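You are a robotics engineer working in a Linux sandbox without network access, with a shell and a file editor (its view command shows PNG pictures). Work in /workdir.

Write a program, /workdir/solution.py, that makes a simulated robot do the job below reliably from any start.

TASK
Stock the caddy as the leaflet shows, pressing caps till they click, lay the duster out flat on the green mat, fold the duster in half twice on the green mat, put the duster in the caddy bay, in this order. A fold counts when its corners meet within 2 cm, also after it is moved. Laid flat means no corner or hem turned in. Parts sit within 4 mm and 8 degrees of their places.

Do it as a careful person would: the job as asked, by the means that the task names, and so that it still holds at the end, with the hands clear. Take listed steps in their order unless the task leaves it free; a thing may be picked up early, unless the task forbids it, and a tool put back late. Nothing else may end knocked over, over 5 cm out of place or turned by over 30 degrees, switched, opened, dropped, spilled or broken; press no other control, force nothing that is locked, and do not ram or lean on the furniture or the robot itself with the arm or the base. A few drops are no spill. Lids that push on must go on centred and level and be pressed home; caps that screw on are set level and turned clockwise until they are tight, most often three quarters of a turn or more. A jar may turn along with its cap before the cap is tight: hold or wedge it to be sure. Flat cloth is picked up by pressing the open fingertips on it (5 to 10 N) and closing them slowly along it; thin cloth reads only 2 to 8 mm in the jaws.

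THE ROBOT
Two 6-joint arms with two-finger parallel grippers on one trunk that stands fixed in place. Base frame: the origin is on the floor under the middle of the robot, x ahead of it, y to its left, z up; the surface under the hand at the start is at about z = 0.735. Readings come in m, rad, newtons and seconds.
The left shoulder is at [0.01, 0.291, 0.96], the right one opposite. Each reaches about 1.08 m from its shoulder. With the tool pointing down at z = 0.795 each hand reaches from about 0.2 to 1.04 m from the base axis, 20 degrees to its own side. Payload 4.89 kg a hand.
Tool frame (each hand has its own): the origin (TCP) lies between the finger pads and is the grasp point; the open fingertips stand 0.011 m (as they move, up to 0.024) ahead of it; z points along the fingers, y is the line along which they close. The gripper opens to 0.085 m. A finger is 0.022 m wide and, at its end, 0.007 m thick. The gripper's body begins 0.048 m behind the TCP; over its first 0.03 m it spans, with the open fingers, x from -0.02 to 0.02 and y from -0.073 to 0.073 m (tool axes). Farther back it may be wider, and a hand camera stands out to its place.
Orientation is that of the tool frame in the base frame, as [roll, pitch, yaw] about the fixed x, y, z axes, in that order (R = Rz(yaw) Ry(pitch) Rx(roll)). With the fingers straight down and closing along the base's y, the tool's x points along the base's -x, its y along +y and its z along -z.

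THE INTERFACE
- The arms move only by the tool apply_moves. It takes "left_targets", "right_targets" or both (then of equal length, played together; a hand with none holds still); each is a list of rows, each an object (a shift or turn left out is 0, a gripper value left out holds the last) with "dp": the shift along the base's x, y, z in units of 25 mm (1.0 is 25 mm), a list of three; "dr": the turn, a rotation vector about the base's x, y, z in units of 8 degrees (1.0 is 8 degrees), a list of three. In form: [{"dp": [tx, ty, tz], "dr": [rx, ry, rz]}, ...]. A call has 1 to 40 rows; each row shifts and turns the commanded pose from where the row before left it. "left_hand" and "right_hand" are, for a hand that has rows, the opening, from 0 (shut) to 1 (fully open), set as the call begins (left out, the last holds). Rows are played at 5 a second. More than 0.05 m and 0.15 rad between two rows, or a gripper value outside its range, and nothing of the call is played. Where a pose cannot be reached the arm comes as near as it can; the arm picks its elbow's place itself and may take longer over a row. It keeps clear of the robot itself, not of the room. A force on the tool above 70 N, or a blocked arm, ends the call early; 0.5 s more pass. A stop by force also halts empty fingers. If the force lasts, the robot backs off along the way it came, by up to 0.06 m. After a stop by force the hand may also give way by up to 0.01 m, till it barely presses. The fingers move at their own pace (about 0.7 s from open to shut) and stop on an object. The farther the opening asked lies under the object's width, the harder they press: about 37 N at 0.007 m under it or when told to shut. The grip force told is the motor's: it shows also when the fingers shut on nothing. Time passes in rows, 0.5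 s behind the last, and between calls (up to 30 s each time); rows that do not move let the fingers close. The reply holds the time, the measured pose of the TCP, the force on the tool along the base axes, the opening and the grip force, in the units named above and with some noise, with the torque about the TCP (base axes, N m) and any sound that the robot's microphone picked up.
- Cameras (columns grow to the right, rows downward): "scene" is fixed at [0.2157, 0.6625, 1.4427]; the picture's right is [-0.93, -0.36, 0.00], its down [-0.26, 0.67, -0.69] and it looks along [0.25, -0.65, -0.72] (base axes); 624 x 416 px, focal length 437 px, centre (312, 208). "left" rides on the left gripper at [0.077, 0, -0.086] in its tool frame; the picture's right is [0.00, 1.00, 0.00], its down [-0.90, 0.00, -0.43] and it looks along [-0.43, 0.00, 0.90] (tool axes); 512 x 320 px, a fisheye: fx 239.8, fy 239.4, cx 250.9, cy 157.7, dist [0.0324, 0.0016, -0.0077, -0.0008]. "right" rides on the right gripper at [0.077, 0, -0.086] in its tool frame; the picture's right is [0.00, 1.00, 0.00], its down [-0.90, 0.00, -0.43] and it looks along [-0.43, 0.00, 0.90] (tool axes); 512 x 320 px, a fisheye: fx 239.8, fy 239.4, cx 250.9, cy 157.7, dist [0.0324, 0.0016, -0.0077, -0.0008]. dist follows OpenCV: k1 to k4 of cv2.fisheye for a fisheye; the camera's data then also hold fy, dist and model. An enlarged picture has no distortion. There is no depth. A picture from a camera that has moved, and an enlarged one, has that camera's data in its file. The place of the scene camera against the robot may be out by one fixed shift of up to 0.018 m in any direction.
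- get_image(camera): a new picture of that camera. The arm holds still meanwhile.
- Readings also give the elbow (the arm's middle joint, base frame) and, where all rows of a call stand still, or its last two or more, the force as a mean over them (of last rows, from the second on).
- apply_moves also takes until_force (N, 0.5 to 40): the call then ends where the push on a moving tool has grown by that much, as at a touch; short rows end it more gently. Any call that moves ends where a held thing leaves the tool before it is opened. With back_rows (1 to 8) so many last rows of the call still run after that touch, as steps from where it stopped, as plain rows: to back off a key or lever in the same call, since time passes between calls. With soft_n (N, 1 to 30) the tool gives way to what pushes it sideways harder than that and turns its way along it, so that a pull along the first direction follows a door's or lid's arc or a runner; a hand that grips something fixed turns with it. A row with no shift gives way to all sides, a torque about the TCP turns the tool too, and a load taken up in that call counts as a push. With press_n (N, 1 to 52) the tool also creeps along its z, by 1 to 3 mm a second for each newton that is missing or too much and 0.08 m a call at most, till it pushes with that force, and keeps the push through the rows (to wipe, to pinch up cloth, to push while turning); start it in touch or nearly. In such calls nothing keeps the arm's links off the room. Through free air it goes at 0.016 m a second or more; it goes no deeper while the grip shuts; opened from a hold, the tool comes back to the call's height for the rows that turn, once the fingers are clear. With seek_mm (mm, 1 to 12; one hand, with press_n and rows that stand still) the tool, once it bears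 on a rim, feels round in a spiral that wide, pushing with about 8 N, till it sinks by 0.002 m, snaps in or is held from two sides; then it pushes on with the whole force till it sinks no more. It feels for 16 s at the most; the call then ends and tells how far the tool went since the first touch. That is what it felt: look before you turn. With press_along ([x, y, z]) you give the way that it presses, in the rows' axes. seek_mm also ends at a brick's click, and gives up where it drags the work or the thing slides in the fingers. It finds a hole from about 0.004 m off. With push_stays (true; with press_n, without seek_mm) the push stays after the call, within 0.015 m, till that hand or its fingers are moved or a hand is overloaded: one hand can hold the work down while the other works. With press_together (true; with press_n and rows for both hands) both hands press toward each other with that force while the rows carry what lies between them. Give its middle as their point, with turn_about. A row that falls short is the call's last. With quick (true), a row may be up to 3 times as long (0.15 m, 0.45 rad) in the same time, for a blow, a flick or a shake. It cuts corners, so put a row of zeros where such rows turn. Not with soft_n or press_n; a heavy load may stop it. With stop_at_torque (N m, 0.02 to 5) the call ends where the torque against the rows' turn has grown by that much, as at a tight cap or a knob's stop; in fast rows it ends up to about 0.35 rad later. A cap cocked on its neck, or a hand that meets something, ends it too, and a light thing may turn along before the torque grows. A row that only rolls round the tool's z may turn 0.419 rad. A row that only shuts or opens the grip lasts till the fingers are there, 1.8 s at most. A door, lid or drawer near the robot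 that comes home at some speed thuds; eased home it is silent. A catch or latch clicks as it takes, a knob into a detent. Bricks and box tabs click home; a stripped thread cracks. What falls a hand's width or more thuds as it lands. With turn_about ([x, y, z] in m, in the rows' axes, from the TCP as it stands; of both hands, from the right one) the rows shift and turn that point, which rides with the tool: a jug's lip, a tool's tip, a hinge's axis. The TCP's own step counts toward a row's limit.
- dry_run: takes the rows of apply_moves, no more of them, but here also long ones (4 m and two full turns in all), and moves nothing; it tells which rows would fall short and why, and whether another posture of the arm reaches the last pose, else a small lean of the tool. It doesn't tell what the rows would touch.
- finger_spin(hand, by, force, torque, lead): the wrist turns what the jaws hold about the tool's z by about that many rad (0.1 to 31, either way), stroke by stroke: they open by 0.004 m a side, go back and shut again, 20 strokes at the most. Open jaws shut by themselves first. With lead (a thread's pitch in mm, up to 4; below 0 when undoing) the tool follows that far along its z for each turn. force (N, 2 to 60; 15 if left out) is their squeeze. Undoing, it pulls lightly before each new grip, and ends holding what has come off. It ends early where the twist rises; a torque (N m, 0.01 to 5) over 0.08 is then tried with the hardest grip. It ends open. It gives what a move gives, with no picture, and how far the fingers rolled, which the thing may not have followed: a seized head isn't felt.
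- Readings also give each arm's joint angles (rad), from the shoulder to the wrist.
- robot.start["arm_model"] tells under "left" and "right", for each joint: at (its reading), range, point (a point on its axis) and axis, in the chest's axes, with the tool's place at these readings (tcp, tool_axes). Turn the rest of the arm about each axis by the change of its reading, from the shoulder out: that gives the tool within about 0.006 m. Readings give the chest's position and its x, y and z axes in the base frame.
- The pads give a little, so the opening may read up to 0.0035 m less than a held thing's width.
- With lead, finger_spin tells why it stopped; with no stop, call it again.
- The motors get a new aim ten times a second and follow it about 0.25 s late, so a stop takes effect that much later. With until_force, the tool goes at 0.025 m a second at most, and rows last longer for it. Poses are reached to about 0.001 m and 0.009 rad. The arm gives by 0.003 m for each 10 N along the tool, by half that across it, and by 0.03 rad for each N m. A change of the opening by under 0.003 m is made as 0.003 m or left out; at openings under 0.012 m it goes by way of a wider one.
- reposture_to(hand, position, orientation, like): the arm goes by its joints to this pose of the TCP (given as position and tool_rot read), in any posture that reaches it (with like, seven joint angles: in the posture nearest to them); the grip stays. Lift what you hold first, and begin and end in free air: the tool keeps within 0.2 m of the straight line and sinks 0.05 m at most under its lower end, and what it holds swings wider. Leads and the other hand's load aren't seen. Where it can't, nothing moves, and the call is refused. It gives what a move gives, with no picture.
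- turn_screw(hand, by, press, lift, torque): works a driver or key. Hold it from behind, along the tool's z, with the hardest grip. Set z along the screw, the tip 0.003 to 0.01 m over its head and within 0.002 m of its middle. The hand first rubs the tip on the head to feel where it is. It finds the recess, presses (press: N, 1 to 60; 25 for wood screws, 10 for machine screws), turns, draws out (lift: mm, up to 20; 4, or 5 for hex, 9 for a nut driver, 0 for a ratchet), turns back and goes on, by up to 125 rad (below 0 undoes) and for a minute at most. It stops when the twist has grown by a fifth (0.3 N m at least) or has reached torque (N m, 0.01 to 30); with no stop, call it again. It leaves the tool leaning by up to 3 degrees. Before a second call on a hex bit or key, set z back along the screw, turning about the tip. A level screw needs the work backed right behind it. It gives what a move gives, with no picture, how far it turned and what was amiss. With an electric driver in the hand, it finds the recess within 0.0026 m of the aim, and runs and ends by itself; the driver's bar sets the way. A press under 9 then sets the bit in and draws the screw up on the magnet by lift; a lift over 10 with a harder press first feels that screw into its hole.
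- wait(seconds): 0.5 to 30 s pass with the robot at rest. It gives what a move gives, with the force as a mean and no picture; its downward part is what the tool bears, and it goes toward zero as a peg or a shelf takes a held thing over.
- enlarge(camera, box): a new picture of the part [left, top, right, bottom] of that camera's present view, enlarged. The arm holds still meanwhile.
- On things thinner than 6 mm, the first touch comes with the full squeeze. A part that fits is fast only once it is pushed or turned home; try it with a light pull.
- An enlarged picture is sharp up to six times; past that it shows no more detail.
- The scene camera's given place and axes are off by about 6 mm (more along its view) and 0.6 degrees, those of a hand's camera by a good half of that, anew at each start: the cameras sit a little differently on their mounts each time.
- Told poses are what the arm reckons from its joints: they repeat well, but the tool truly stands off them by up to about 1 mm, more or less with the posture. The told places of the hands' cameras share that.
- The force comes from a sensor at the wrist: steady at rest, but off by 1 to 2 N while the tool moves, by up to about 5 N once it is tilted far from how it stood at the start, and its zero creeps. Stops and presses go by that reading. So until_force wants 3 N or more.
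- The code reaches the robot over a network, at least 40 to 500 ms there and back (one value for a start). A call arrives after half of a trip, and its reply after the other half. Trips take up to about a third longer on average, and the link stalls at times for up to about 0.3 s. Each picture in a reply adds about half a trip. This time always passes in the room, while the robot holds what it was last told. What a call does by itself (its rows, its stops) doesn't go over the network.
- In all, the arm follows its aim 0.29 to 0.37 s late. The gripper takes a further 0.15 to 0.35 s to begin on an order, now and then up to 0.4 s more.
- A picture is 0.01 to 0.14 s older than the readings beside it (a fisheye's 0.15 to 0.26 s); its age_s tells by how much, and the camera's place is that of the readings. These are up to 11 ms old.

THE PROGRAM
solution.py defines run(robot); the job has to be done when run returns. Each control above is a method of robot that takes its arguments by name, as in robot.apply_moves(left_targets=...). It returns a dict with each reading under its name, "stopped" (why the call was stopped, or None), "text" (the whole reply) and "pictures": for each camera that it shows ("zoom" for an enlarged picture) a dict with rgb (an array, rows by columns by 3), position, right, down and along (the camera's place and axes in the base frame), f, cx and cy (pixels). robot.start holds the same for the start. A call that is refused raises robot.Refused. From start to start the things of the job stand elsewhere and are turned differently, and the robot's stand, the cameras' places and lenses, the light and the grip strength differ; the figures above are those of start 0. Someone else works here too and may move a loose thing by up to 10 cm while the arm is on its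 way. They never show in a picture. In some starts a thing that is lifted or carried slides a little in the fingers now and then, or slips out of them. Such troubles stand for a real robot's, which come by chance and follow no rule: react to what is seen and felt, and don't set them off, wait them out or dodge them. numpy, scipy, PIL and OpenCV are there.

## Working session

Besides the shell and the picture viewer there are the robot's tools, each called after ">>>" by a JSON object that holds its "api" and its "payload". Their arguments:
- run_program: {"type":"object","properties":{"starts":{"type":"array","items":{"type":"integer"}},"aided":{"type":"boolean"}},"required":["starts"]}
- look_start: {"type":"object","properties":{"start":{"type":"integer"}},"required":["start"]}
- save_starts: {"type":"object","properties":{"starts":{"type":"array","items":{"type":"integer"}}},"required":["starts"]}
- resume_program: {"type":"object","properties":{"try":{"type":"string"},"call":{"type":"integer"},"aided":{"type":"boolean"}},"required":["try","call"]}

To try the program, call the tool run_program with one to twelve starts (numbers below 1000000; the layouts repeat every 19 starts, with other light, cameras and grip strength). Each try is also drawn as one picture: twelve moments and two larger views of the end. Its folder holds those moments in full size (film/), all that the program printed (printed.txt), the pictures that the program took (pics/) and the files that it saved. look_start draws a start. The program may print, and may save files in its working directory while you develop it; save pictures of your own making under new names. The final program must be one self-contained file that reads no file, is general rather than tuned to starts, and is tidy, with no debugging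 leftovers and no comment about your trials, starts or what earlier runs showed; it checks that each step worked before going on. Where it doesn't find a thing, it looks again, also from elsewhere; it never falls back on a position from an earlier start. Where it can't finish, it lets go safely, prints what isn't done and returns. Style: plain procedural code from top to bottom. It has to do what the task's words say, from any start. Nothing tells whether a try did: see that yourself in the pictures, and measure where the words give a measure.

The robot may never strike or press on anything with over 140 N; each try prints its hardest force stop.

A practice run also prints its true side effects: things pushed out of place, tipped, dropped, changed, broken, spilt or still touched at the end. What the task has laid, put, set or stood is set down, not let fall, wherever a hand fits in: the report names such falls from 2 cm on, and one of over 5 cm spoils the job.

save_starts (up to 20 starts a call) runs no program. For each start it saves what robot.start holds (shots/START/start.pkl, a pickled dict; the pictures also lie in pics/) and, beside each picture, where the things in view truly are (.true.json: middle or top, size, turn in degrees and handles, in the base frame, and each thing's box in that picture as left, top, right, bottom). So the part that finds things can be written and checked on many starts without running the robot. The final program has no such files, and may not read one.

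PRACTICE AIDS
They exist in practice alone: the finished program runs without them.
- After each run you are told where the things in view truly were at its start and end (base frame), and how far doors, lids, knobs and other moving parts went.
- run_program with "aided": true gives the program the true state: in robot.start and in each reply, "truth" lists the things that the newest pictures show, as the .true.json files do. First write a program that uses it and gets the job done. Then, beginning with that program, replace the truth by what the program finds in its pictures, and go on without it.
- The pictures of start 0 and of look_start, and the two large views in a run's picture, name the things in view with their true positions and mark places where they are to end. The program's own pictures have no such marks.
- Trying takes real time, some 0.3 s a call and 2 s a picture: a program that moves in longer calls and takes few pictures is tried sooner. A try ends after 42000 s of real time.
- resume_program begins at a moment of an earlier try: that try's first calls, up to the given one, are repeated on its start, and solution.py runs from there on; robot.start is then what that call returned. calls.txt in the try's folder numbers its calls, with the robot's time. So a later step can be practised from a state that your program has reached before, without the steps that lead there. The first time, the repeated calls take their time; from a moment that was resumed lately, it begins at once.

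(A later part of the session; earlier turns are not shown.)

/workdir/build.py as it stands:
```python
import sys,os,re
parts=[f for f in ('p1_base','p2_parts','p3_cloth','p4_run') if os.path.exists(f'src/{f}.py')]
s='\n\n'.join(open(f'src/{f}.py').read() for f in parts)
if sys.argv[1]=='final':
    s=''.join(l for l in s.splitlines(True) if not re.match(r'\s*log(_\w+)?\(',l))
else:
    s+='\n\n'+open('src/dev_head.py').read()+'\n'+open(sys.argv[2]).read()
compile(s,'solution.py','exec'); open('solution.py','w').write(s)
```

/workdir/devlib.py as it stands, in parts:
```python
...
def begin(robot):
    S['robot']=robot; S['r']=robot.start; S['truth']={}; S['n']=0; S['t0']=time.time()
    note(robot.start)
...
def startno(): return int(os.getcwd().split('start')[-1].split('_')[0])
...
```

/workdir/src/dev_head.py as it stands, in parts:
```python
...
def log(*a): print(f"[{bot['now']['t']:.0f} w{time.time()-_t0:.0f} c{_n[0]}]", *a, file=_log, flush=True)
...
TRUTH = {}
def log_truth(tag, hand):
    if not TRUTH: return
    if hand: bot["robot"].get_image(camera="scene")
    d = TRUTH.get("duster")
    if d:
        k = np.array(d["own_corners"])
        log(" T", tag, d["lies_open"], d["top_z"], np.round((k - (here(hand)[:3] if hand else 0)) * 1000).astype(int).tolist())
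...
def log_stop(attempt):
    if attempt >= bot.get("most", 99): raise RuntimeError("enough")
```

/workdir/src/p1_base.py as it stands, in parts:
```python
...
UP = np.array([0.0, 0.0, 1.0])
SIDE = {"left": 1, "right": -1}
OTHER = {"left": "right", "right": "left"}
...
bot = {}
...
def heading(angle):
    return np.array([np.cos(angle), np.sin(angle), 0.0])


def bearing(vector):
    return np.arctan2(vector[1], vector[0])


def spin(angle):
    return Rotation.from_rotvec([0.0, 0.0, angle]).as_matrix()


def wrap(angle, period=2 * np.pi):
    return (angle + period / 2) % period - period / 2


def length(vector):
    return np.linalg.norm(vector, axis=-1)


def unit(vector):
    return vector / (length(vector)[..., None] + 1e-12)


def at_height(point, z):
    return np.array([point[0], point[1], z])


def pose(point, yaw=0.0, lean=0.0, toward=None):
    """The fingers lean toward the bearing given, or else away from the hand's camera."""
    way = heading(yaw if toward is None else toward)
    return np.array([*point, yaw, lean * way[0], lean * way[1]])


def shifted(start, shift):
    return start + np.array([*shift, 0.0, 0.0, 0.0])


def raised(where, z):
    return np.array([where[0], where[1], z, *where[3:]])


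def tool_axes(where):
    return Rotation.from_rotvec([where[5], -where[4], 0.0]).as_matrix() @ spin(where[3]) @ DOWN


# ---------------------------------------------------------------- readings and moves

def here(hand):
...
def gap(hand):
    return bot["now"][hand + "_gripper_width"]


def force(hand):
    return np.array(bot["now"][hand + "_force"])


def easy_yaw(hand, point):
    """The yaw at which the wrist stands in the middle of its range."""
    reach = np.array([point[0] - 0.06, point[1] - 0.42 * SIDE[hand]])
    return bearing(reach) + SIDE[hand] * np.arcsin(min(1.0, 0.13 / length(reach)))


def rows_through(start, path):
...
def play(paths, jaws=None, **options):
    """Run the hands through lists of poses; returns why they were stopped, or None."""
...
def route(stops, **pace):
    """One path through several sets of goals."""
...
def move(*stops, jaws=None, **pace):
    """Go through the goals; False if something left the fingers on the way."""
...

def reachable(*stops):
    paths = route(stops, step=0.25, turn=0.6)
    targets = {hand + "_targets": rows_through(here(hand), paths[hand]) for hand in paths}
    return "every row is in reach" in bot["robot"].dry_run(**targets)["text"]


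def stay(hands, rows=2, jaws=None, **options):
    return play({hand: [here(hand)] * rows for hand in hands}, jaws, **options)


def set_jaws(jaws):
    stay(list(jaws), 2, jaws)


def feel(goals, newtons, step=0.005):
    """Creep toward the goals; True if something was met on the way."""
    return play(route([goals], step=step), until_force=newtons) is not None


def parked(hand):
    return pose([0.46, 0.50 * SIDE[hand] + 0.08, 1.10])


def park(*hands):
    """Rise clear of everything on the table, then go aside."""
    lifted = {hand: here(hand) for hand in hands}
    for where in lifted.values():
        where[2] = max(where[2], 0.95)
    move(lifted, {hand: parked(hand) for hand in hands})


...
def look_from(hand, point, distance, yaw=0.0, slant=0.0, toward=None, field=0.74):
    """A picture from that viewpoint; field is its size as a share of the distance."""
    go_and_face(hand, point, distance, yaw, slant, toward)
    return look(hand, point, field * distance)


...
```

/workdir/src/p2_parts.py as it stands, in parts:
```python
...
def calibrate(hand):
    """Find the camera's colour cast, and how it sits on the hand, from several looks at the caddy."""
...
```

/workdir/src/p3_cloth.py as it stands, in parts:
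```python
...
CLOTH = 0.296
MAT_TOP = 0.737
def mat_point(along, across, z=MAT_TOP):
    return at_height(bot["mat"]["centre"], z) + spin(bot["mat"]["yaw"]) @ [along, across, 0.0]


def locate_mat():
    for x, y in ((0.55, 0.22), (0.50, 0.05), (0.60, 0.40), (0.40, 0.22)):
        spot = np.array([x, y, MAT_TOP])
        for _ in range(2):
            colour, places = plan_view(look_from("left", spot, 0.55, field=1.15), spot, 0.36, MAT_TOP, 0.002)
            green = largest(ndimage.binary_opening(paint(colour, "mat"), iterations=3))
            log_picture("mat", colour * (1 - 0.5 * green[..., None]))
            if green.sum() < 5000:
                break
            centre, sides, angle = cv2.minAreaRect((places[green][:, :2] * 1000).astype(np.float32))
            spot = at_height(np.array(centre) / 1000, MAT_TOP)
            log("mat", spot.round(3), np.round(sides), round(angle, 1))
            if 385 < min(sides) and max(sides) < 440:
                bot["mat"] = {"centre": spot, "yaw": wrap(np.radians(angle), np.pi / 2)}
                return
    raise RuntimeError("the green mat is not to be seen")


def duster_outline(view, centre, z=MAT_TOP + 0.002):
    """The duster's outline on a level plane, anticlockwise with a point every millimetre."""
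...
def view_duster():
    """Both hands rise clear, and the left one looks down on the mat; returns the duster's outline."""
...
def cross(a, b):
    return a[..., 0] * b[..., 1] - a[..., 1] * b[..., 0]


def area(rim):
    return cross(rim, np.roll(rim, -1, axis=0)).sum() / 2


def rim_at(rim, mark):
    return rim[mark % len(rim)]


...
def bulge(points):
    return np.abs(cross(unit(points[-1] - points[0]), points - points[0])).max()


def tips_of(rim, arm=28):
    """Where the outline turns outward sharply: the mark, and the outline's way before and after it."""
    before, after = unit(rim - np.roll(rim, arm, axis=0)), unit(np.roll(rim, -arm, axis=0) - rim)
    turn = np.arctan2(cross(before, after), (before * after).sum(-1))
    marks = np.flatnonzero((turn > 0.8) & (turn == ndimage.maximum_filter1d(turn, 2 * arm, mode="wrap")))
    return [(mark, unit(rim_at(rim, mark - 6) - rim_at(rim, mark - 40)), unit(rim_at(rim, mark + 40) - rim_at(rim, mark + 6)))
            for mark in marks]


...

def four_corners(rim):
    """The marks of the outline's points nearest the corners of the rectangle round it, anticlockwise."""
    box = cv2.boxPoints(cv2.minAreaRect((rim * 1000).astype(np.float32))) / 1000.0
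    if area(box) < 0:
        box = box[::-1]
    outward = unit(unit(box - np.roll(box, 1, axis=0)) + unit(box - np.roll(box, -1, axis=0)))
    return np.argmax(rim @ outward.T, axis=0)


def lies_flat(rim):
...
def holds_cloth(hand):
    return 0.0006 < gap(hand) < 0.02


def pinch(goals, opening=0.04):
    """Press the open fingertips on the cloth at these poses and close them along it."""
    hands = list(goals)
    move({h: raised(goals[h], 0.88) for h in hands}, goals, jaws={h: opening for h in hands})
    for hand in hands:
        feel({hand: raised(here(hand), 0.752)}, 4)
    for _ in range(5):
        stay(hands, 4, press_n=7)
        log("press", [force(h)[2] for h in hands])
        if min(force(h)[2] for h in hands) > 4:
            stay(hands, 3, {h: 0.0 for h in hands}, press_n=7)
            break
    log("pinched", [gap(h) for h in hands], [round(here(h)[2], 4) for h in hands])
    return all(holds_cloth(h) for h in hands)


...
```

```bash
cd /workdir
python3 - <<'E'
def rep(a,b,n=1):
    global s
    assert s.count(a)>=1,a
    s=s.replace(a,b) if n==0 else s.replace(a,b,n)
p='src/p1_base.py'; s=open(p).read()
a=s.index('def reachable('); b=s.index('def stay(')
s=s[:a]+'''def short_hands(*stops):
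    paths = route(stops, step=0.25, turn=0.6)
    targets = {hand + "_targets": rows_through(here(hand), paths[hand]) for hand in paths}
    text = bot["robot"].dry_run(**targets)["text"]
    if "every row is in reach" in text:
        return []
    return [hand for hand in paths if hand + " hand would" in text] or list(paths)


def reachable(*stops):
    return not short_hands(*stops)


def shoulder(hand):
    return np.array([0.06, 0.42 * SIDE[hand], 0.96])


def eased(hand, where, level_pads):
    """The pose leaning a little more, so that a far wrist comes nearer and one at the body moves off."""
    wrist = where[:3] - 0.26 * tool_axes(where)[:, 2]
    change = np.zeros(3)
    if length(wrist - shoulder(hand)) > 0.80:
        change = unit(at_height(wrist - shoulder(hand), 0.0))
    elif wrist[0] < 0.36:
        change = heading(np.pi)
    if level_pads:
        change = heading(where[3]) * np.sign(change @ heading(where[3]))
    return on_tips(fingertips(where), where[3], where[4:] + 0.1 * change[:2])


def within_reach(*stops, level_pads=False):
    """The goals, with the hands leaning as they must to get there; None if no lean will do."""
    for _ in range(5 if level_pads else 9):
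        short = short_hands(*stops)
        if not short:
            return stops
        stops = [{hand: eased(hand, where, level_pads) if hand in short else where for hand, where in goals.items()}
                 for goals in stops]
    return None


'''+s[b:]
rep('''# ---------------------------------------------------------------- readings and moves
''','''def fingertips(where):
    return where[:3] + 0.024 * tool_axes(where)[:, 2]


def on_tips(point, yaw, lean):
    """The pose at which the shut fingertips are at the point."""
    where = np.array([0.0, 0.0, 0.0, yaw, lean[0], lean[1]])
    return shifted(where, point - fingertips(where))


# ---------------------------------------------------------------- readings and moves
''')
rep('''    reach = np.array([point[0] - 0.06, point[1] - 0.42 * SIDE[hand]])
''','''    reach = point[:2] - shoulder(hand)[:2]
''')
open(p,'w').write(s)

p='src/p3_cloth.py'; s=open(p).read()
rep('''                bot["mat"] = {"centre": spot, "yaw": wrap(np.radians(angle), np.pi / 2)}
''','''                handy = np.clip([0.52, 0.15, MAT_TOP], spot - [0.035, 0.03, 0.0], spot + [0.02, 0.0, 0.0])
                bot["mat"] = {"middle": spot, "centre": handy, "yaw": wrap(np.radians(angle), np.pi / 2)}
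''')
a=s.index('def tips_of('); b=s.index('def four_corners(')
s=s[:a]+'''def tip_at(rim, mark):
    """A tip of the outline: its point, its two arms, the angle between them and the way that halves it."""
    back, ahead = (unit(rim_at(rim, mark + 42 * sense) - rim_at(rim, mark + 6 * sense)) for sense in (-1, 1))
    angle = (bearing(back) - bearing(ahead)) % (2 * np.pi)
    return {"mark": mark, "point": rim[mark], "back": back, "ahead": ahead, "angle": angle,
            "inward": heading(bearing(ahead) + angle / 2)[:2]}


def tips_of(rim, arm=28):
    before, after = unit(rim - np.roll(rim, arm, axis=0)), unit(np.roll(rim, -arm, axis=0) - rim)
    turn = np.arctan2(cross(before, after), (before * after).sum(-1))
    marks = np.flatnonzero((turn > 0.7) & (turn == ndimage.maximum_filter1d(turn, 2 * arm, mode="wrap")))
    return [tip_at(rim, mark) for mark in marks]


def likely_edges(rim):
    """Pairs of tips that may be the two ends of one hem, the likeliest first."""
    found = []
    for first in tips_of(rim):
        for last in tips_of(rim):
            span, along = length(last["point"] - first["point"]), unit(last["point"] - first["point"])
            skews = np.arccos(np.clip([first["ahead"] @ along, -last["back"] @ along], -1, 1))
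            oddness = np.abs(np.array([first["angle"], last["angle"]]) - np.pi / 2)
            if 0.21 < span < 0.315 and skews.max() < 0.45 and oddness.min() < 0.35 and oddness.max() < 1.1:
                found.append((skews.sum() + oddness.sum() + 15 * abs(span - CLOTH) + 0.4 * along[1], first, last))
    found.sort(key=lambda entry: entry[0])
    log("edges", [(round(flaw, 2), a["point"].round(2), b["point"].round(2)) for flaw, a, b in found])
    return [(first, last) for _, first, last in found]


'''+s[b:]
a=s.index('def pinch(')
s=s[:a]+'''def pinch(goals, opening=0.04, slack=0.0, layers=1):
    """Press the open fingertips on the cloth at these poses, close them along it, and shut them clear of the table."""
    hands = list(goals)
    stops = within_reach({h: raised(goals[h], 0.88) for h in hands}, goals, level_pads=True)
    if not stops:
        return False
    move(*stops, jaws={h: opening for h in hands})
    for hand in hands:
        feel({hand: raised(here(hand), 0.752)}, 4)
    for _ in range(5):
        stay(hands, 4, press_n=7)
        log("press", [force(h)[2] for h in hands])
        if min(force(h)[2] for h in hands) > 4:
            if slack:
                play(route([{h: shifted(here(h), slack * unit(here(OTHER[h])[:3] - here(h)[:3])) for h in hands}], step=0.004), press_n=7)
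            stay(hands, 3, {h: 0.004 + 0.004 * layers for h in hands}, press_n=7)
            move({h: shifted(here(h), 0.005 * UP) for h in hands})
            set_jaws({h: 0.0 for h in hands})
            break
    log("pinched", [gap(h) for h in hands], [round(here(h)[2], 4) for h in hands])
    return all(holds_cloth(h) for h in hands)


def let_go():
    """Open both hands and draw them off the cloth, back along the fingers and then up."""
    set_jaws({hand: max(0.02, gap(hand)) for hand in SIDE})
    away = {hand: shifted(here(hand), [*(-0.04 * unit(here(hand)[4:]) * (length(here(hand)[4:]) > 0.15)), 0.02]) for hand in SIDE}
    play(route([away, {hand: shifted(away[hand], 0.06 * UP) for hand in SIDE}], step=0.015))


def grip_across(spot, way, liked, z=0.772):
    """The pose for a pinch at the spot, with the fingers closing along that way and a yaw near the liked one."""
    return pose(at_height(spot, z), liked + wrap(bearing(way) + np.pi / 2 - liked, np.pi))


def stretch():
    """Draw the hands apart until the cloth between them is just taut; returns the span between the fingertips."""
    left, right = here("left"), here("right")
    way = unit(left[:3] - right[:3])
    feel({"left": shifted(left, way * (0.45 - length(left[:3] - right[:3])))}, 4)
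    span = length(fingertips(here("left")) - fingertips(here("right"))) - 0.006
    log("span", round(span, 3), force("left"), force("right"), gap("left"), gap("right"))
    return span


def pair_poses(along, height, span, yaws, tip=0.42):
    """Both hands side by side over the mat, leaning in toward each other and, by tip, back."""
    return {hand: on_tips(mat_point(along, side * span / 2, MAT_TOP + height), yaws[hand],
                          spin(bot["mat"]["yaw"]) @ [-tip, -side * 0.42, 0.0]) for hand, side in SIDE.items()}


def carry(*stops, **pace):
    """Move what the hands hold through the goals; False if they are out of reach or it slips."""
    stops = within_reach(*stops)
    return bool(stops) and move(*stops, **pace)


def lay_out(twists=(0.0, 0.0)):
    """Both hands hold the duster: lift it, pull it taut and draw it out over the mat from near to far.

    The left hand has turned by the twists when the duster hangs and when it lies, the right one the other way."""
    left, right = here("left"), here("right")
    span = length((left - right)[:2]) - 0.01
    turn = wrap(bot["mat"]["yaw"] + np.pi / 2 - bearing(left - right))
    hanging, lying = ({"left": left[3] + turn + twist, "right": right[3] + turn - twist} for twist in twists)
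    if not carry({h: shifted(here(h), 0.05 * UP) for h in SIDE}, pair_poses(-0.10, 0.33, span, hanging, 0.2), step=0.03, ease=0.5):
        return
    span = stretch()
    log_truth("stretched", "left")
    if holds_cloth("left") and holds_cloth("right") and carry(pair_poses(-0.22, 0.30, span, hanging), step=0.025, ease=1.0):
        stay(list(SIDE), 3)
        carry(pair_poses(-0.12, 0.225, span, hanging), pair_poses(0.075, 0.04, span, lying),
              pair_poses(0.125, 0.014, span, lying), step=0.02)


def trail_out(yaw):
    """Lower the hanging duster while drawing it across the mat; returns the way in which its lowest tip trails."""
    way = unit(mat_point(0.35, 0.94) - mat_point(0.0, 0.0))
    start = here("right")
    for back in (0.0, 0.05, 0.10):
        top, middle, low = (on_tips(mat_point(0.0, 0.0, MAT_TOP + height) + (run - back) * way, yaw, lean * way)
                            for run, height, lean in ((0.12, 0.385, 0.7), (-0.15, 0.255, 0.5), (-0.24, 0.17, 0.4)))
        risen = pose(at_height(0.7 * start + 0.3 * top, 1.20), (start[3] + yaw) / 2, 0.5, bearing(top[:3] - shoulder("right")))
        stops = within_reach(*({"right": where} for where in (shifted(start, 0.12 * UP), risen, top, middle, low)))
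        if stops:
            break
    if stops and move(*stops[:3], step=0.035, ease=0.8):
        stay(["right"], 3)
        log_truth("hangs", "right")
        if move(*stops[3:], step=0.02):
            return way
    return None


def take_trailing_hem():
    """Trail the duster over the mat until a corner shows at its end; the left hand pinches the hem near that."""
    centre = mat_point(0.0, -0.03)
    first = here("right")[3]
    sense = 1 if first < easy_yaw("right", centre) else -1
    for turn in (0.0, 1.4, 2.8):
        move({"left": parked("left")})
        way = trail_out(first + sense * turn)
        rim = None if way is None else duster_outline(look_from("left", centre, 0.42, -0.9, field=0.9), centre)
        log_truth("trails", "right")
        if rim is None:
            return False
        reach = (rim @ way[:2]).max()
        hems = [(bulge(hem) + 0.02 * abs(tip["angle"] - np.pi / 2) - 0.1 * hem[-1] @ way[:2], tip["mark"] + 55 * sense)
                for tip in tips_of(rim) if tip["point"] @ way[:2] > reach - 0.015 and abs(tip["angle"] - np.pi / 2) < 0.35
                for sense in (-1, 1) for hem in [rim_at(rim, tip["mark"] + sense * np.arange(4, 58))] if bulge(hem) < 0.004]
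        log("hems", hems)
        if hems:
            hem = tip_at(rim, min(hems)[1] % len(rim))
            return pinch({"left": grip_across(hem["point"] + 0.017 * hem["inward"], hem["inward"], -0.6)})
    return False


def open_by_trailing(rim, attempt):
    """Hang the duster up by one of its tips, and take it again near the corner that hangs lowest."""
    middle = rim.mean(0)
    tips = sorted(tips_of(rim), key=lambda tip: 0.03 * abs(tip["angle"] - np.pi / 2) - length(tip["point"] - middle)
                  + 0.3 * length(tip["point"] - shoulder("right")[:2]))
    spots = [(tip["point"] + 0.02 * tip["inward"], tip["inward"]) for tip in tips
             if length(tip["point"] - shoulder("right")[:2]) < 0.91][:2] + [(middle, heading(attempt))]
    spot, way = spots[attempt % len(spots)]
    move({"left": parked("left")})
    if pinch({"right": grip_across(spot, way, easy_yaw("right", spot), 0.80)}) and take_trailing_hem():
        lay_out()


def lay_by_edge(first, last):
    """Take the duster up by both ends of a hem and lay it out; False if the hands can't get at them."""
    along = unit(last["point"] - first["point"])
    turns_over = along @ heading(1.2)[:2] < 0
    tips = dict(zip(SIDE, (first, last) if turns_over else (last, first)))
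    facing = bearing(tips["left"]["point"] - tips["right"]["point"]) - np.pi / 2
    opening, inset, slack = bot.get("variant", (0.04, 0.002, 0.012))
    twists = (np.pi / 4, np.pi / 2) if turns_over else (-np.pi / 4, 0.0)
    grips = {hand: grip_across(tip["point"] + (opening / 2 + inset) * tip["inward"], tip["inward"],
                               facing - SIDE[hand] * (np.pi / 2 + twists[0])) for hand, tip in tips.items()}
    log("edge lay", "flip" if turns_over else "same", opening, inset, slack)
    if not within_reach({h: raised(grips[h], 0.88) for h in SIDE}, grips, level_pads=True):
        return False
    if pinch(grips, opening, slack):
        lay_out(twists)
    return True


def spread_duster(rim):
    """Lay the duster flat on the mat; returns its outline."""
    trailings, before = 0, 0.0
    for attempt in range(12):
        share = area(rim) / CLOTH ** 2
        if not (share > min(0.7, max(0.4, before + 0.03)) and any(lay_by_edge(*edge) for edge in likely_edges(rim))):
            open_by_trailing(rim, trailings)
            trailings, share = trailings + 1, 0.0
        before = share
        log_truth("before release", "left")
        let_go()
        rim = view_duster()
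        if rim is None:
            raise RuntimeError("the duster is lost")
        if lies_flat(rim):
            return rim
        log_stop(attempt)
    raise RuntimeError("the duster does not lie flat")
'''
open(p,'w').write(s)
E
cat > src/m_x.py <<'E'
V = {"a": (0.04, 0.002, 0), "b": (0.04, 0.002, 0.012), "c": (0.036, 0.008, 0.012), "d": (0.046, -0.004, 0.012)}
LISTS = {0: "abcd", 1: "bcda", 18: "cdab", 6: "dabc"}
def run(robot):
    robot = begin(robot); robot.get_image(camera="scene")
    c = np.array(TRUTH["duster"]["centre"])
    try:
        park("left", "right"); calibrate("left"); locate_mat()
        move({"left": parked("left")})
        rim = duster_outline(look_from("right", c, 0.35, easy_yaw("right", c)), c, 0.748)
        todo = list(LISTS[startno() % 19]); todo = todo[-1:] + todo; n = 0
        for _ in range(8):
            if not todo: break
            bot["variant"] = V[todo[0]]
            if area(rim) > 0.4 * CLOTH ** 2 and any(lay_by_edge(*e) for e in likely_edges(rim)): todo.pop(0)
            else: open_by_trailing(rim, n); n += 1
            log_truth("before release", "left")
            let_go()
            rim = view_duster(); lies_flat(rim)
    except Exception:
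        log(traceback.format_exc()[-400:])
E
python3 build.py dev src/m_x.py
```

```text
(no output)
```

>>> {"api": "run_program", "payload": {"starts": [0,1,18,6], "aided": true}}

```text
start 0: the program ran to its end; ended at 475 s after 277 calls; force stops 0; side effects: none; picture: runs/021_start0/film.png
truly, at the start (base frame, m): cleaning caddy middle [0.417, -0.156, 0.748], turned -88.0 degrees; cleaner bottle middle [0.706, -0.31, 0.779], turned -120.0 degrees; swab tube middle [0.391, -0.35, 0.77], turned -94.0 degrees; dusting brush middle [0.513, -0.306, 0.775], turned -5.0 degrees; air blower middle [0.398, -0.481, 0.787], turned 50.0 degrees; bottle cap middle [0.591, -0.359, 0.747], turned 0.0 degrees; tube cap middle [0.521, -0.357, 0.745], turned -156.0 degrees; brush cap middle [0.323, -0.324, 0.749], turned 140.0 degrees; duster middle [0.694, -0.178, 0.755], its own corners [[0.612, -0.231, 0.739], [0.607, -0.146, 0.741], [0.744, -0.201, 0.755], [0.746, -0.27, 0.736]], 21% lying open; green mat top [0.458, 0.171, 0.737], turned -86.0 degrees; caddy bay top [0.393, -0.156, 0.741], turned -88.0 degrees; radio housing middle [0.563, -0.574, 0.795], turned -86.0 degrees; short antenna middle [0.628, -0.499, 0.784], turned 94.0 degrees; channel knob middle [0.46, -0.531, 0.745], turned 94.0 degrees; antenna holder middle [0.628, -0.499, 0.747], turned -86.0 degrees; volume knob middle [0.435, -0.612, 0.743], turned 94.0 degrees
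truly, at the end (base frame, m): cleaning caddy middle [0.417, -0.156, 0.748], turned -88.0 degrees; cleaner bottle middle [0.706, -0.31, 0.779], turned -120.0 degrees; swab tube middle [0.391, -0.35, 0.77], turned -94.0 degrees; dusting brush middle [0.513, -0.306, 0.775], turned -5.0 degrees; air blower middle [0.398, -0.481, 0.787], turned 50.0 degrees; bottle cap middle [0.591, -0.359, 0.747], turned 0.0 degrees; tube cap middle [0.521, -0.357, 0.745], turned -156.0 degrees; brush cap middle [0.323, -0.324, 0.749], turned 140.0 degrees; duster middle [0.483, 0.137, 0.738], its own corners [[0.356, -0.025, 0.738], [0.321, 0.259, 0.738], [0.607, 0.285, 0.752], [0.616, 0.035, 0.753]], 98% lying open; green mat top [0.458, 0.171, 0.737], turned -86.0 degrees; caddy bay top [0.393, -0.156, 0.741], turned -88.0 degrees; radio housing middle [0.563, -0.574, 0.795], turned -86.0 degrees; short antenna middle [0.628, -0.499, 0.784], turned 94.0 degrees; channel knob middle [0.46, -0.531, 0.745], turned 94.0 degrees; antenna holder middle [0.628, -0.499, 0.747], turned -86.0 degrees; volume knob middle [0.435, -0.612, 0.743], turned 94.0 degrees
truly, parts that move: spares carton right top flap turns from 90 (shut) to 0 (open) degrees: -0 at the start, -0 to -0 on the way, -0 at the end; spares carton back top flap turns from 90 (shut) to 0 (open) degrees: 0 at the start, 0 to 0 on the way, 0 at the end; spares carton right wall turns from 90 (shut) to 0 (open) degrees: 2 at the start, 2 to 2 on the way, 2 at the end; spares carton back wall turns from 90 (shut) to 0 (open) degrees: 178 at the start, 178 to 178 on the way, 178 at the end; spares carton right bottom flap turns from 90 (shut) to 0 (open) degrees: -0 at the start, -0 to -0 on the way, -0 at the end; spares carton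 back bottom flap turns from 90 (shut) to 0 (open) degrees: 0 at the start, 0 to 0 on the way, 0 at the end

start 1: the program ran to its end; ended at 438 s after 242 calls; force stops 1, the hardest at 76 N; side effects: duster is still touched; picture: runs/021_start1/film.png
truly, at the start (base frame, m): cleaning caddy middle [0.565, -0.132, 0.748], turned -87.0 degrees; cleaner bottle middle [0.499, -0.41, 0.779], turned -176.0 degrees; swab tube middle [0.617, -0.461, 0.77], turned 43.0 degrees; dusting brush middle [0.84, -0.267, 0.775], turned -11.0 degrees; air blower middle [0.647, -0.348, 0.787], turned -141.0 degrees; bottle cap middle [0.498, -0.324, 0.747], turned 63.0 degrees; tube cap middle [0.708, -0.272, 0.745], turned 56.0 degrees; brush cap middle [0.674, -0.422, 0.749], turned -103.0 degrees; duster middle [0.831, -0.123, 0.755], its own corners [[0.77, -0.166, 0.736], [0.747, -0.094, 0.756], [0.919, -0.096, 0.736], [0.895, -0.179, 0.743]], 23% lying open; green mat top [0.624, 0.196, 0.737], turned -87.0 degrees; caddy bay top [0.541, -0.134, 0.741], turned -87.0 degrees; channel knob middle [0.615, -0.505, 0.745], turned 93.0 degrees; radio housing middle [0.717, -0.55, 0.795], turned -87.0 degrees; short antenna middle [0.784, -0.477, 0.784], turned 93.0 degrees; volume knob middle [0.589, -0.587, 0.743], turned 93.0 degrees; leaflet middle [0.954, 0.188, 0.868], turned -86.0 degrees
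truly, at the end (base frame, m): cleaning caddy middle [0.512, -0.063, 0.749], turned -66.0 degrees; cleaner bottle middle [0.499, -0.41, 0.779], turned -176.0 degrees; swab tube middle [0.617, -0.461, 0.77], turned 43.0 degrees; dusting brush middle [0.84, -0.267, 0.775], turned -11.0 degrees; air blower middle [0.647, -0.348, 0.787], turned -141.0 degrees; bottle cap middle [0.498, -0.324, 0.747], turned 63.0 degrees; tube cap middle [0.708, -0.272, 0.745], turned 56.0 degrees; brush cap middle [0.674, -0.422, 0.749], turned -103.0 degrees; duster middle [0.529, -0.026, 0.809], its own corners [[0.502, -0.027, 0.767], [0.581, 0.108, 0.738], [0.542, -0.038, 0.751], [0.481, -0.06, 0.901]], 21% lying open; green mat top [0.624, 0.196, 0.737], turned -87.0 degrees; caddy bay top [0.49, -0.073, 0.742], turned -66.0 degrees; leaflet middle [0.954, 0.188, 0.868], turned -86.0 degrees; red tape gun middle [0.578, 0.508, 0.764], turned 13.0 degrees
truly, parts that move: spares carton right bottom flap turns from 90 (shut) to 0 (open) degrees: -0 at the start, -0 to -0 on the way, -0 at the end; spares carton back bottom flap turns from 90 (shut) to 0 (open) degrees: 0 at the start, 0 to 0 on the way, 0 at the end; spares carton right wall turns from 90 (shut) to 0 (open) degrees: 2 at the start, 2 to 2 on the way, 2 at the end; spares carton back wall turns from 90 (shut) to 0 (open) degrees: 178 at the start, 178 to 178 on the way, 178 at the end; spares carton right top flap turns from 90 (shut) to 0 (open) degrees: -0 at the start, -0 to -0 on the way, -0 at the end; spares carton back top flap turns from 90 (shut) to 0 (open) degrees: 0 at the start, 0 to 0 on the way, 0 at the end

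start 18: the program ran to its end; ended at 390 s after 199 calls; force stops 0; side effects: none; picture: runs/021_start18/film.png
truly, at the start (base frame, m): cleaning caddy middle [0.57, -0.133, 0.748], turned -93.0 degrees; cleaner bottle middle [0.715, -0.275, 0.779], turned 90.0 degrees; swab tube middle [0.502, -0.428, 0.77], turned -87.0 degrees; dusting brush middle [0.557, -0.375, 0.775], turned 169.0 degrees; air blower middle [0.439, -0.301, 0.787], turned 75.0 degrees; bottle cap middle [0.619, -0.276, 0.747], turned -73.0 degrees; tube cap middle [0.701, -0.411, 0.745], turned -121.0 degrees; brush cap middle [0.628, -0.396, 0.749], turned 127.0 degrees; duster middle [0.822, -0.19, 0.757], its own corners [[0.784, -0.228, 0.736], [0.737, -0.176, 0.743], [0.84, -0.208, 0.796], [0.877, -0.29, 0.736]], 20% lying open; green mat top [0.653, 0.189, 0.737], turned -93.0 degrees; caddy bay top [0.545, -0.132, 0.741], turned -93.0 degrees; radio housing middle [0.672, -0.563, 0.795], turned -93.0 degrees; short antenna middle [0.745, -0.496, 0.784], turned 87.0 degrees; channel knob middle [0.575, -0.508, 0.745], turned 87.0 degrees; volume knob middle [0.541, -0.587, 0.743], turned 87.0 degrees; antenna holder middle [0.745, -0.496, 0.747], turned -93.0 degrees
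truly, at the end (base frame, m): cleaning caddy middle [0.57, -0.133, 0.748], turned -93.0 degrees; cleaner bottle middle [0.715, -0.275, 0.779], turned 90.0 degrees; swab tube middle [0.502, -0.428, 0.77], turned -87.0 degrees; dusting brush middle [0.557, -0.375, 0.775], turned 169.0 degrees; air blower middle [0.439, -0.301, 0.787], turned 75.0 degrees; bottle cap middle [0.619, -0.276, 0.747], turned -73.0 degrees; tube cap middle [0.701, -0.411, 0.745], turned -121.0 degrees; brush cap middle [0.628, -0.396, 0.749], turned 127.0 degrees; duster middle [0.624, 0.148, 0.739], its own corners [[0.755, 0.274, 0.738], [0.493, 0.292, 0.751], [0.475, 0.011, 0.739], [0.741, 0.024, 0.74]], 96% lying open; green mat top [0.653, 0.189, 0.737], turned -93.0 degrees; caddy bay top [0.545, -0.132, 0.741], turned -93.0 degrees; channel knob middle [0.575, -0.508, 0.745], turned 87.0 degrees; radio housing middle [0.672, -0.563, 0.795], turned -93.0 degrees; volume knob middle [0.541, -0.587, 0.743], turned 87.0 degrees; short antenna middle [0.745, -0.496, 0.784], turned 87.0 degrees
truly, parts that move: spares carton right bottom flap turns from 90 (shut) to 0 (open) degrees: -0 at the start, -0 to -0 on the way, -0 at the end; spares carton back bottom flap turns from 90 (shut) to 0 (open) degrees: 0 at the start, 0 to 0 on the way, 0 at the end; spares carton right wall turns from 90 (shut) to 0 (open) degrees: 2 at the start, 2 to 2 on the way, 2 at the end; spares carton back wall turns from 90 (shut) to 0 (open) degrees: 178 at the start, 178 to 178 on the way, 178 at the end; spares carton right top flap turns from 90 (shut) to 0 (open) degrees: -0 at the start, -0 to -0 on the way, -0 at the end; spares carton back top flap turns from 90 (shut) to 0 (open) degrees: 0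 at the start, 0 to 0 on the way, 0 at the end

start 6: the program ran to its end; ended at 595 s after 345 calls; force stops 0; side effects: none; picture: runs/021_start6/film.png
truly, at the start (base frame, m): cleaning caddy middle [0.45, 0.02, 0.749], turned 1.0 degrees; cleaner bottle middle [0.683, -0.187, 0.779], turned 134.0 degrees; swab tube middle [0.416, -0.159, 0.77], turned -113.0 degrees; dusting brush middle [0.42, -0.247, 0.775], turned 179.0 degrees; air blower middle [0.491, -0.188, 0.787], turned -41.0 degrees; bottle cap middle [0.605, -0.207, 0.747], turned 1.0 degrees; tube cap middle [0.619, -0.076, 0.745], turned 112.0 degrees; brush cap middle [0.729, -0.095, 0.749], turned 32.0 degrees; duster middle [0.709, 0.032, 0.755], its own corners [[0.651, -0.014, 0.736], [0.624, 0.056, 0.756], [0.795, 0.064, 0.736], [0.777, -0.02, 0.743]], 23% lying open; green mat top [0.484, 0.338, 0.737], turned -84.0 degrees; caddy bay top [0.45, -0.005, 0.742], turned 1.0 degrees; short antenna middle [0.683, -0.324, 0.784], turned 96.0 degrees; radio housing middle [0.621, -0.401, 0.795], turned -84.0 degrees; leaflet middle [0.825, 0.335, 0.868], turned -84.0 degrees; antenna holder middle [0.683, -0.324, 0.747], turned -84.0 degrees; channel knob middle [0.516, -0.363, 0.745], turned 96.0 degrees
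truly, at the end (base frame, m): cleaning caddy middle [0.45, 0.02, 0.749], turned 1.0 degrees; cleaner bottle middle [0.683, -0.187, 0.779], turned 134.0 degrees; swab tube middle [0.416, -0.159, 0.77], turned -113.0 degrees; dusting brush middle [0.42, -0.247, 0.775], turned 179.0 degrees; air blower middle [0.491, -0.188, 0.787], turned -41.0 degrees; bottle cap middle [0.605, -0.207, 0.747], turned 1.0 degrees; tube cap middle [0.619, -0.076, 0.745], turned 112.0 degrees; brush cap middle [0.729, -0.095, 0.749], turned 32.0 degrees; duster middle [0.502, 0.299, 0.739], its own corners [[0.395, 0.156, 0.756], [0.656, 0.203, 0.738], [0.631, 0.455, 0.738], [0.365, 0.405, 0.738]], 95% lying open; green mat top [0.484, 0.338, 0.737], turned -84.0 degrees; caddy bay top [0.45, -0.005, 0.742], turned 1.0 degrees; radio housing middle [0.621, -0.401, 0.795], turned -84.0 degrees; volume knob middle [0.495, -0.445, 0.743], turned 96.0 degrees; channel knob middle [0.516, -0.363, 0.745], turned 96.0 degrees; short antenna middle [0.683, -0.324, 0.784], turned 96.0 degrees; antenna holder middle [0.683, -0.324, 0.747], turned -84.0 degrees
truly, parts that move: spares carton right top flap turns from 90 (shut) to 0 (open) degrees: -0 at the start, -0 to -0 on the way, -0 at the end; spares carton back top flap turns from 90 (shut) to 0 (open) degrees: 0 at the start, 0 to 0 on the way, 0 at the end; spares carton right wall turns from 90 (shut) to 0 (open) degrees: 2 at the start, 2 to 2 on the way, 2 at the end
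```

```bash
cd /workdir && ls runs | tail -20 && wc -l src/*.py
```

```text
017_start0
017_start10
017_start3
017_start7
018_start0
018_start16
018_start2
018_start7
019_start0
019_start1
019_start18
019_start6
020_start0
020_start1
020_start18
020_start6
021_start0
021_start1
021_start18
021_start6
   57 src/dev_head.py
   30 src/m_data.py
    1 src/m_none.py
   30 src/m_pics.py
   10 src/m_spread.py
    8 src/m_stock.py
   20 src/m_x.py
  323 src/old_air.py
  341 src/p1_base.py
  609 src/p2_parts.py
  297 src/p3_cloth.py
 1726 total
```

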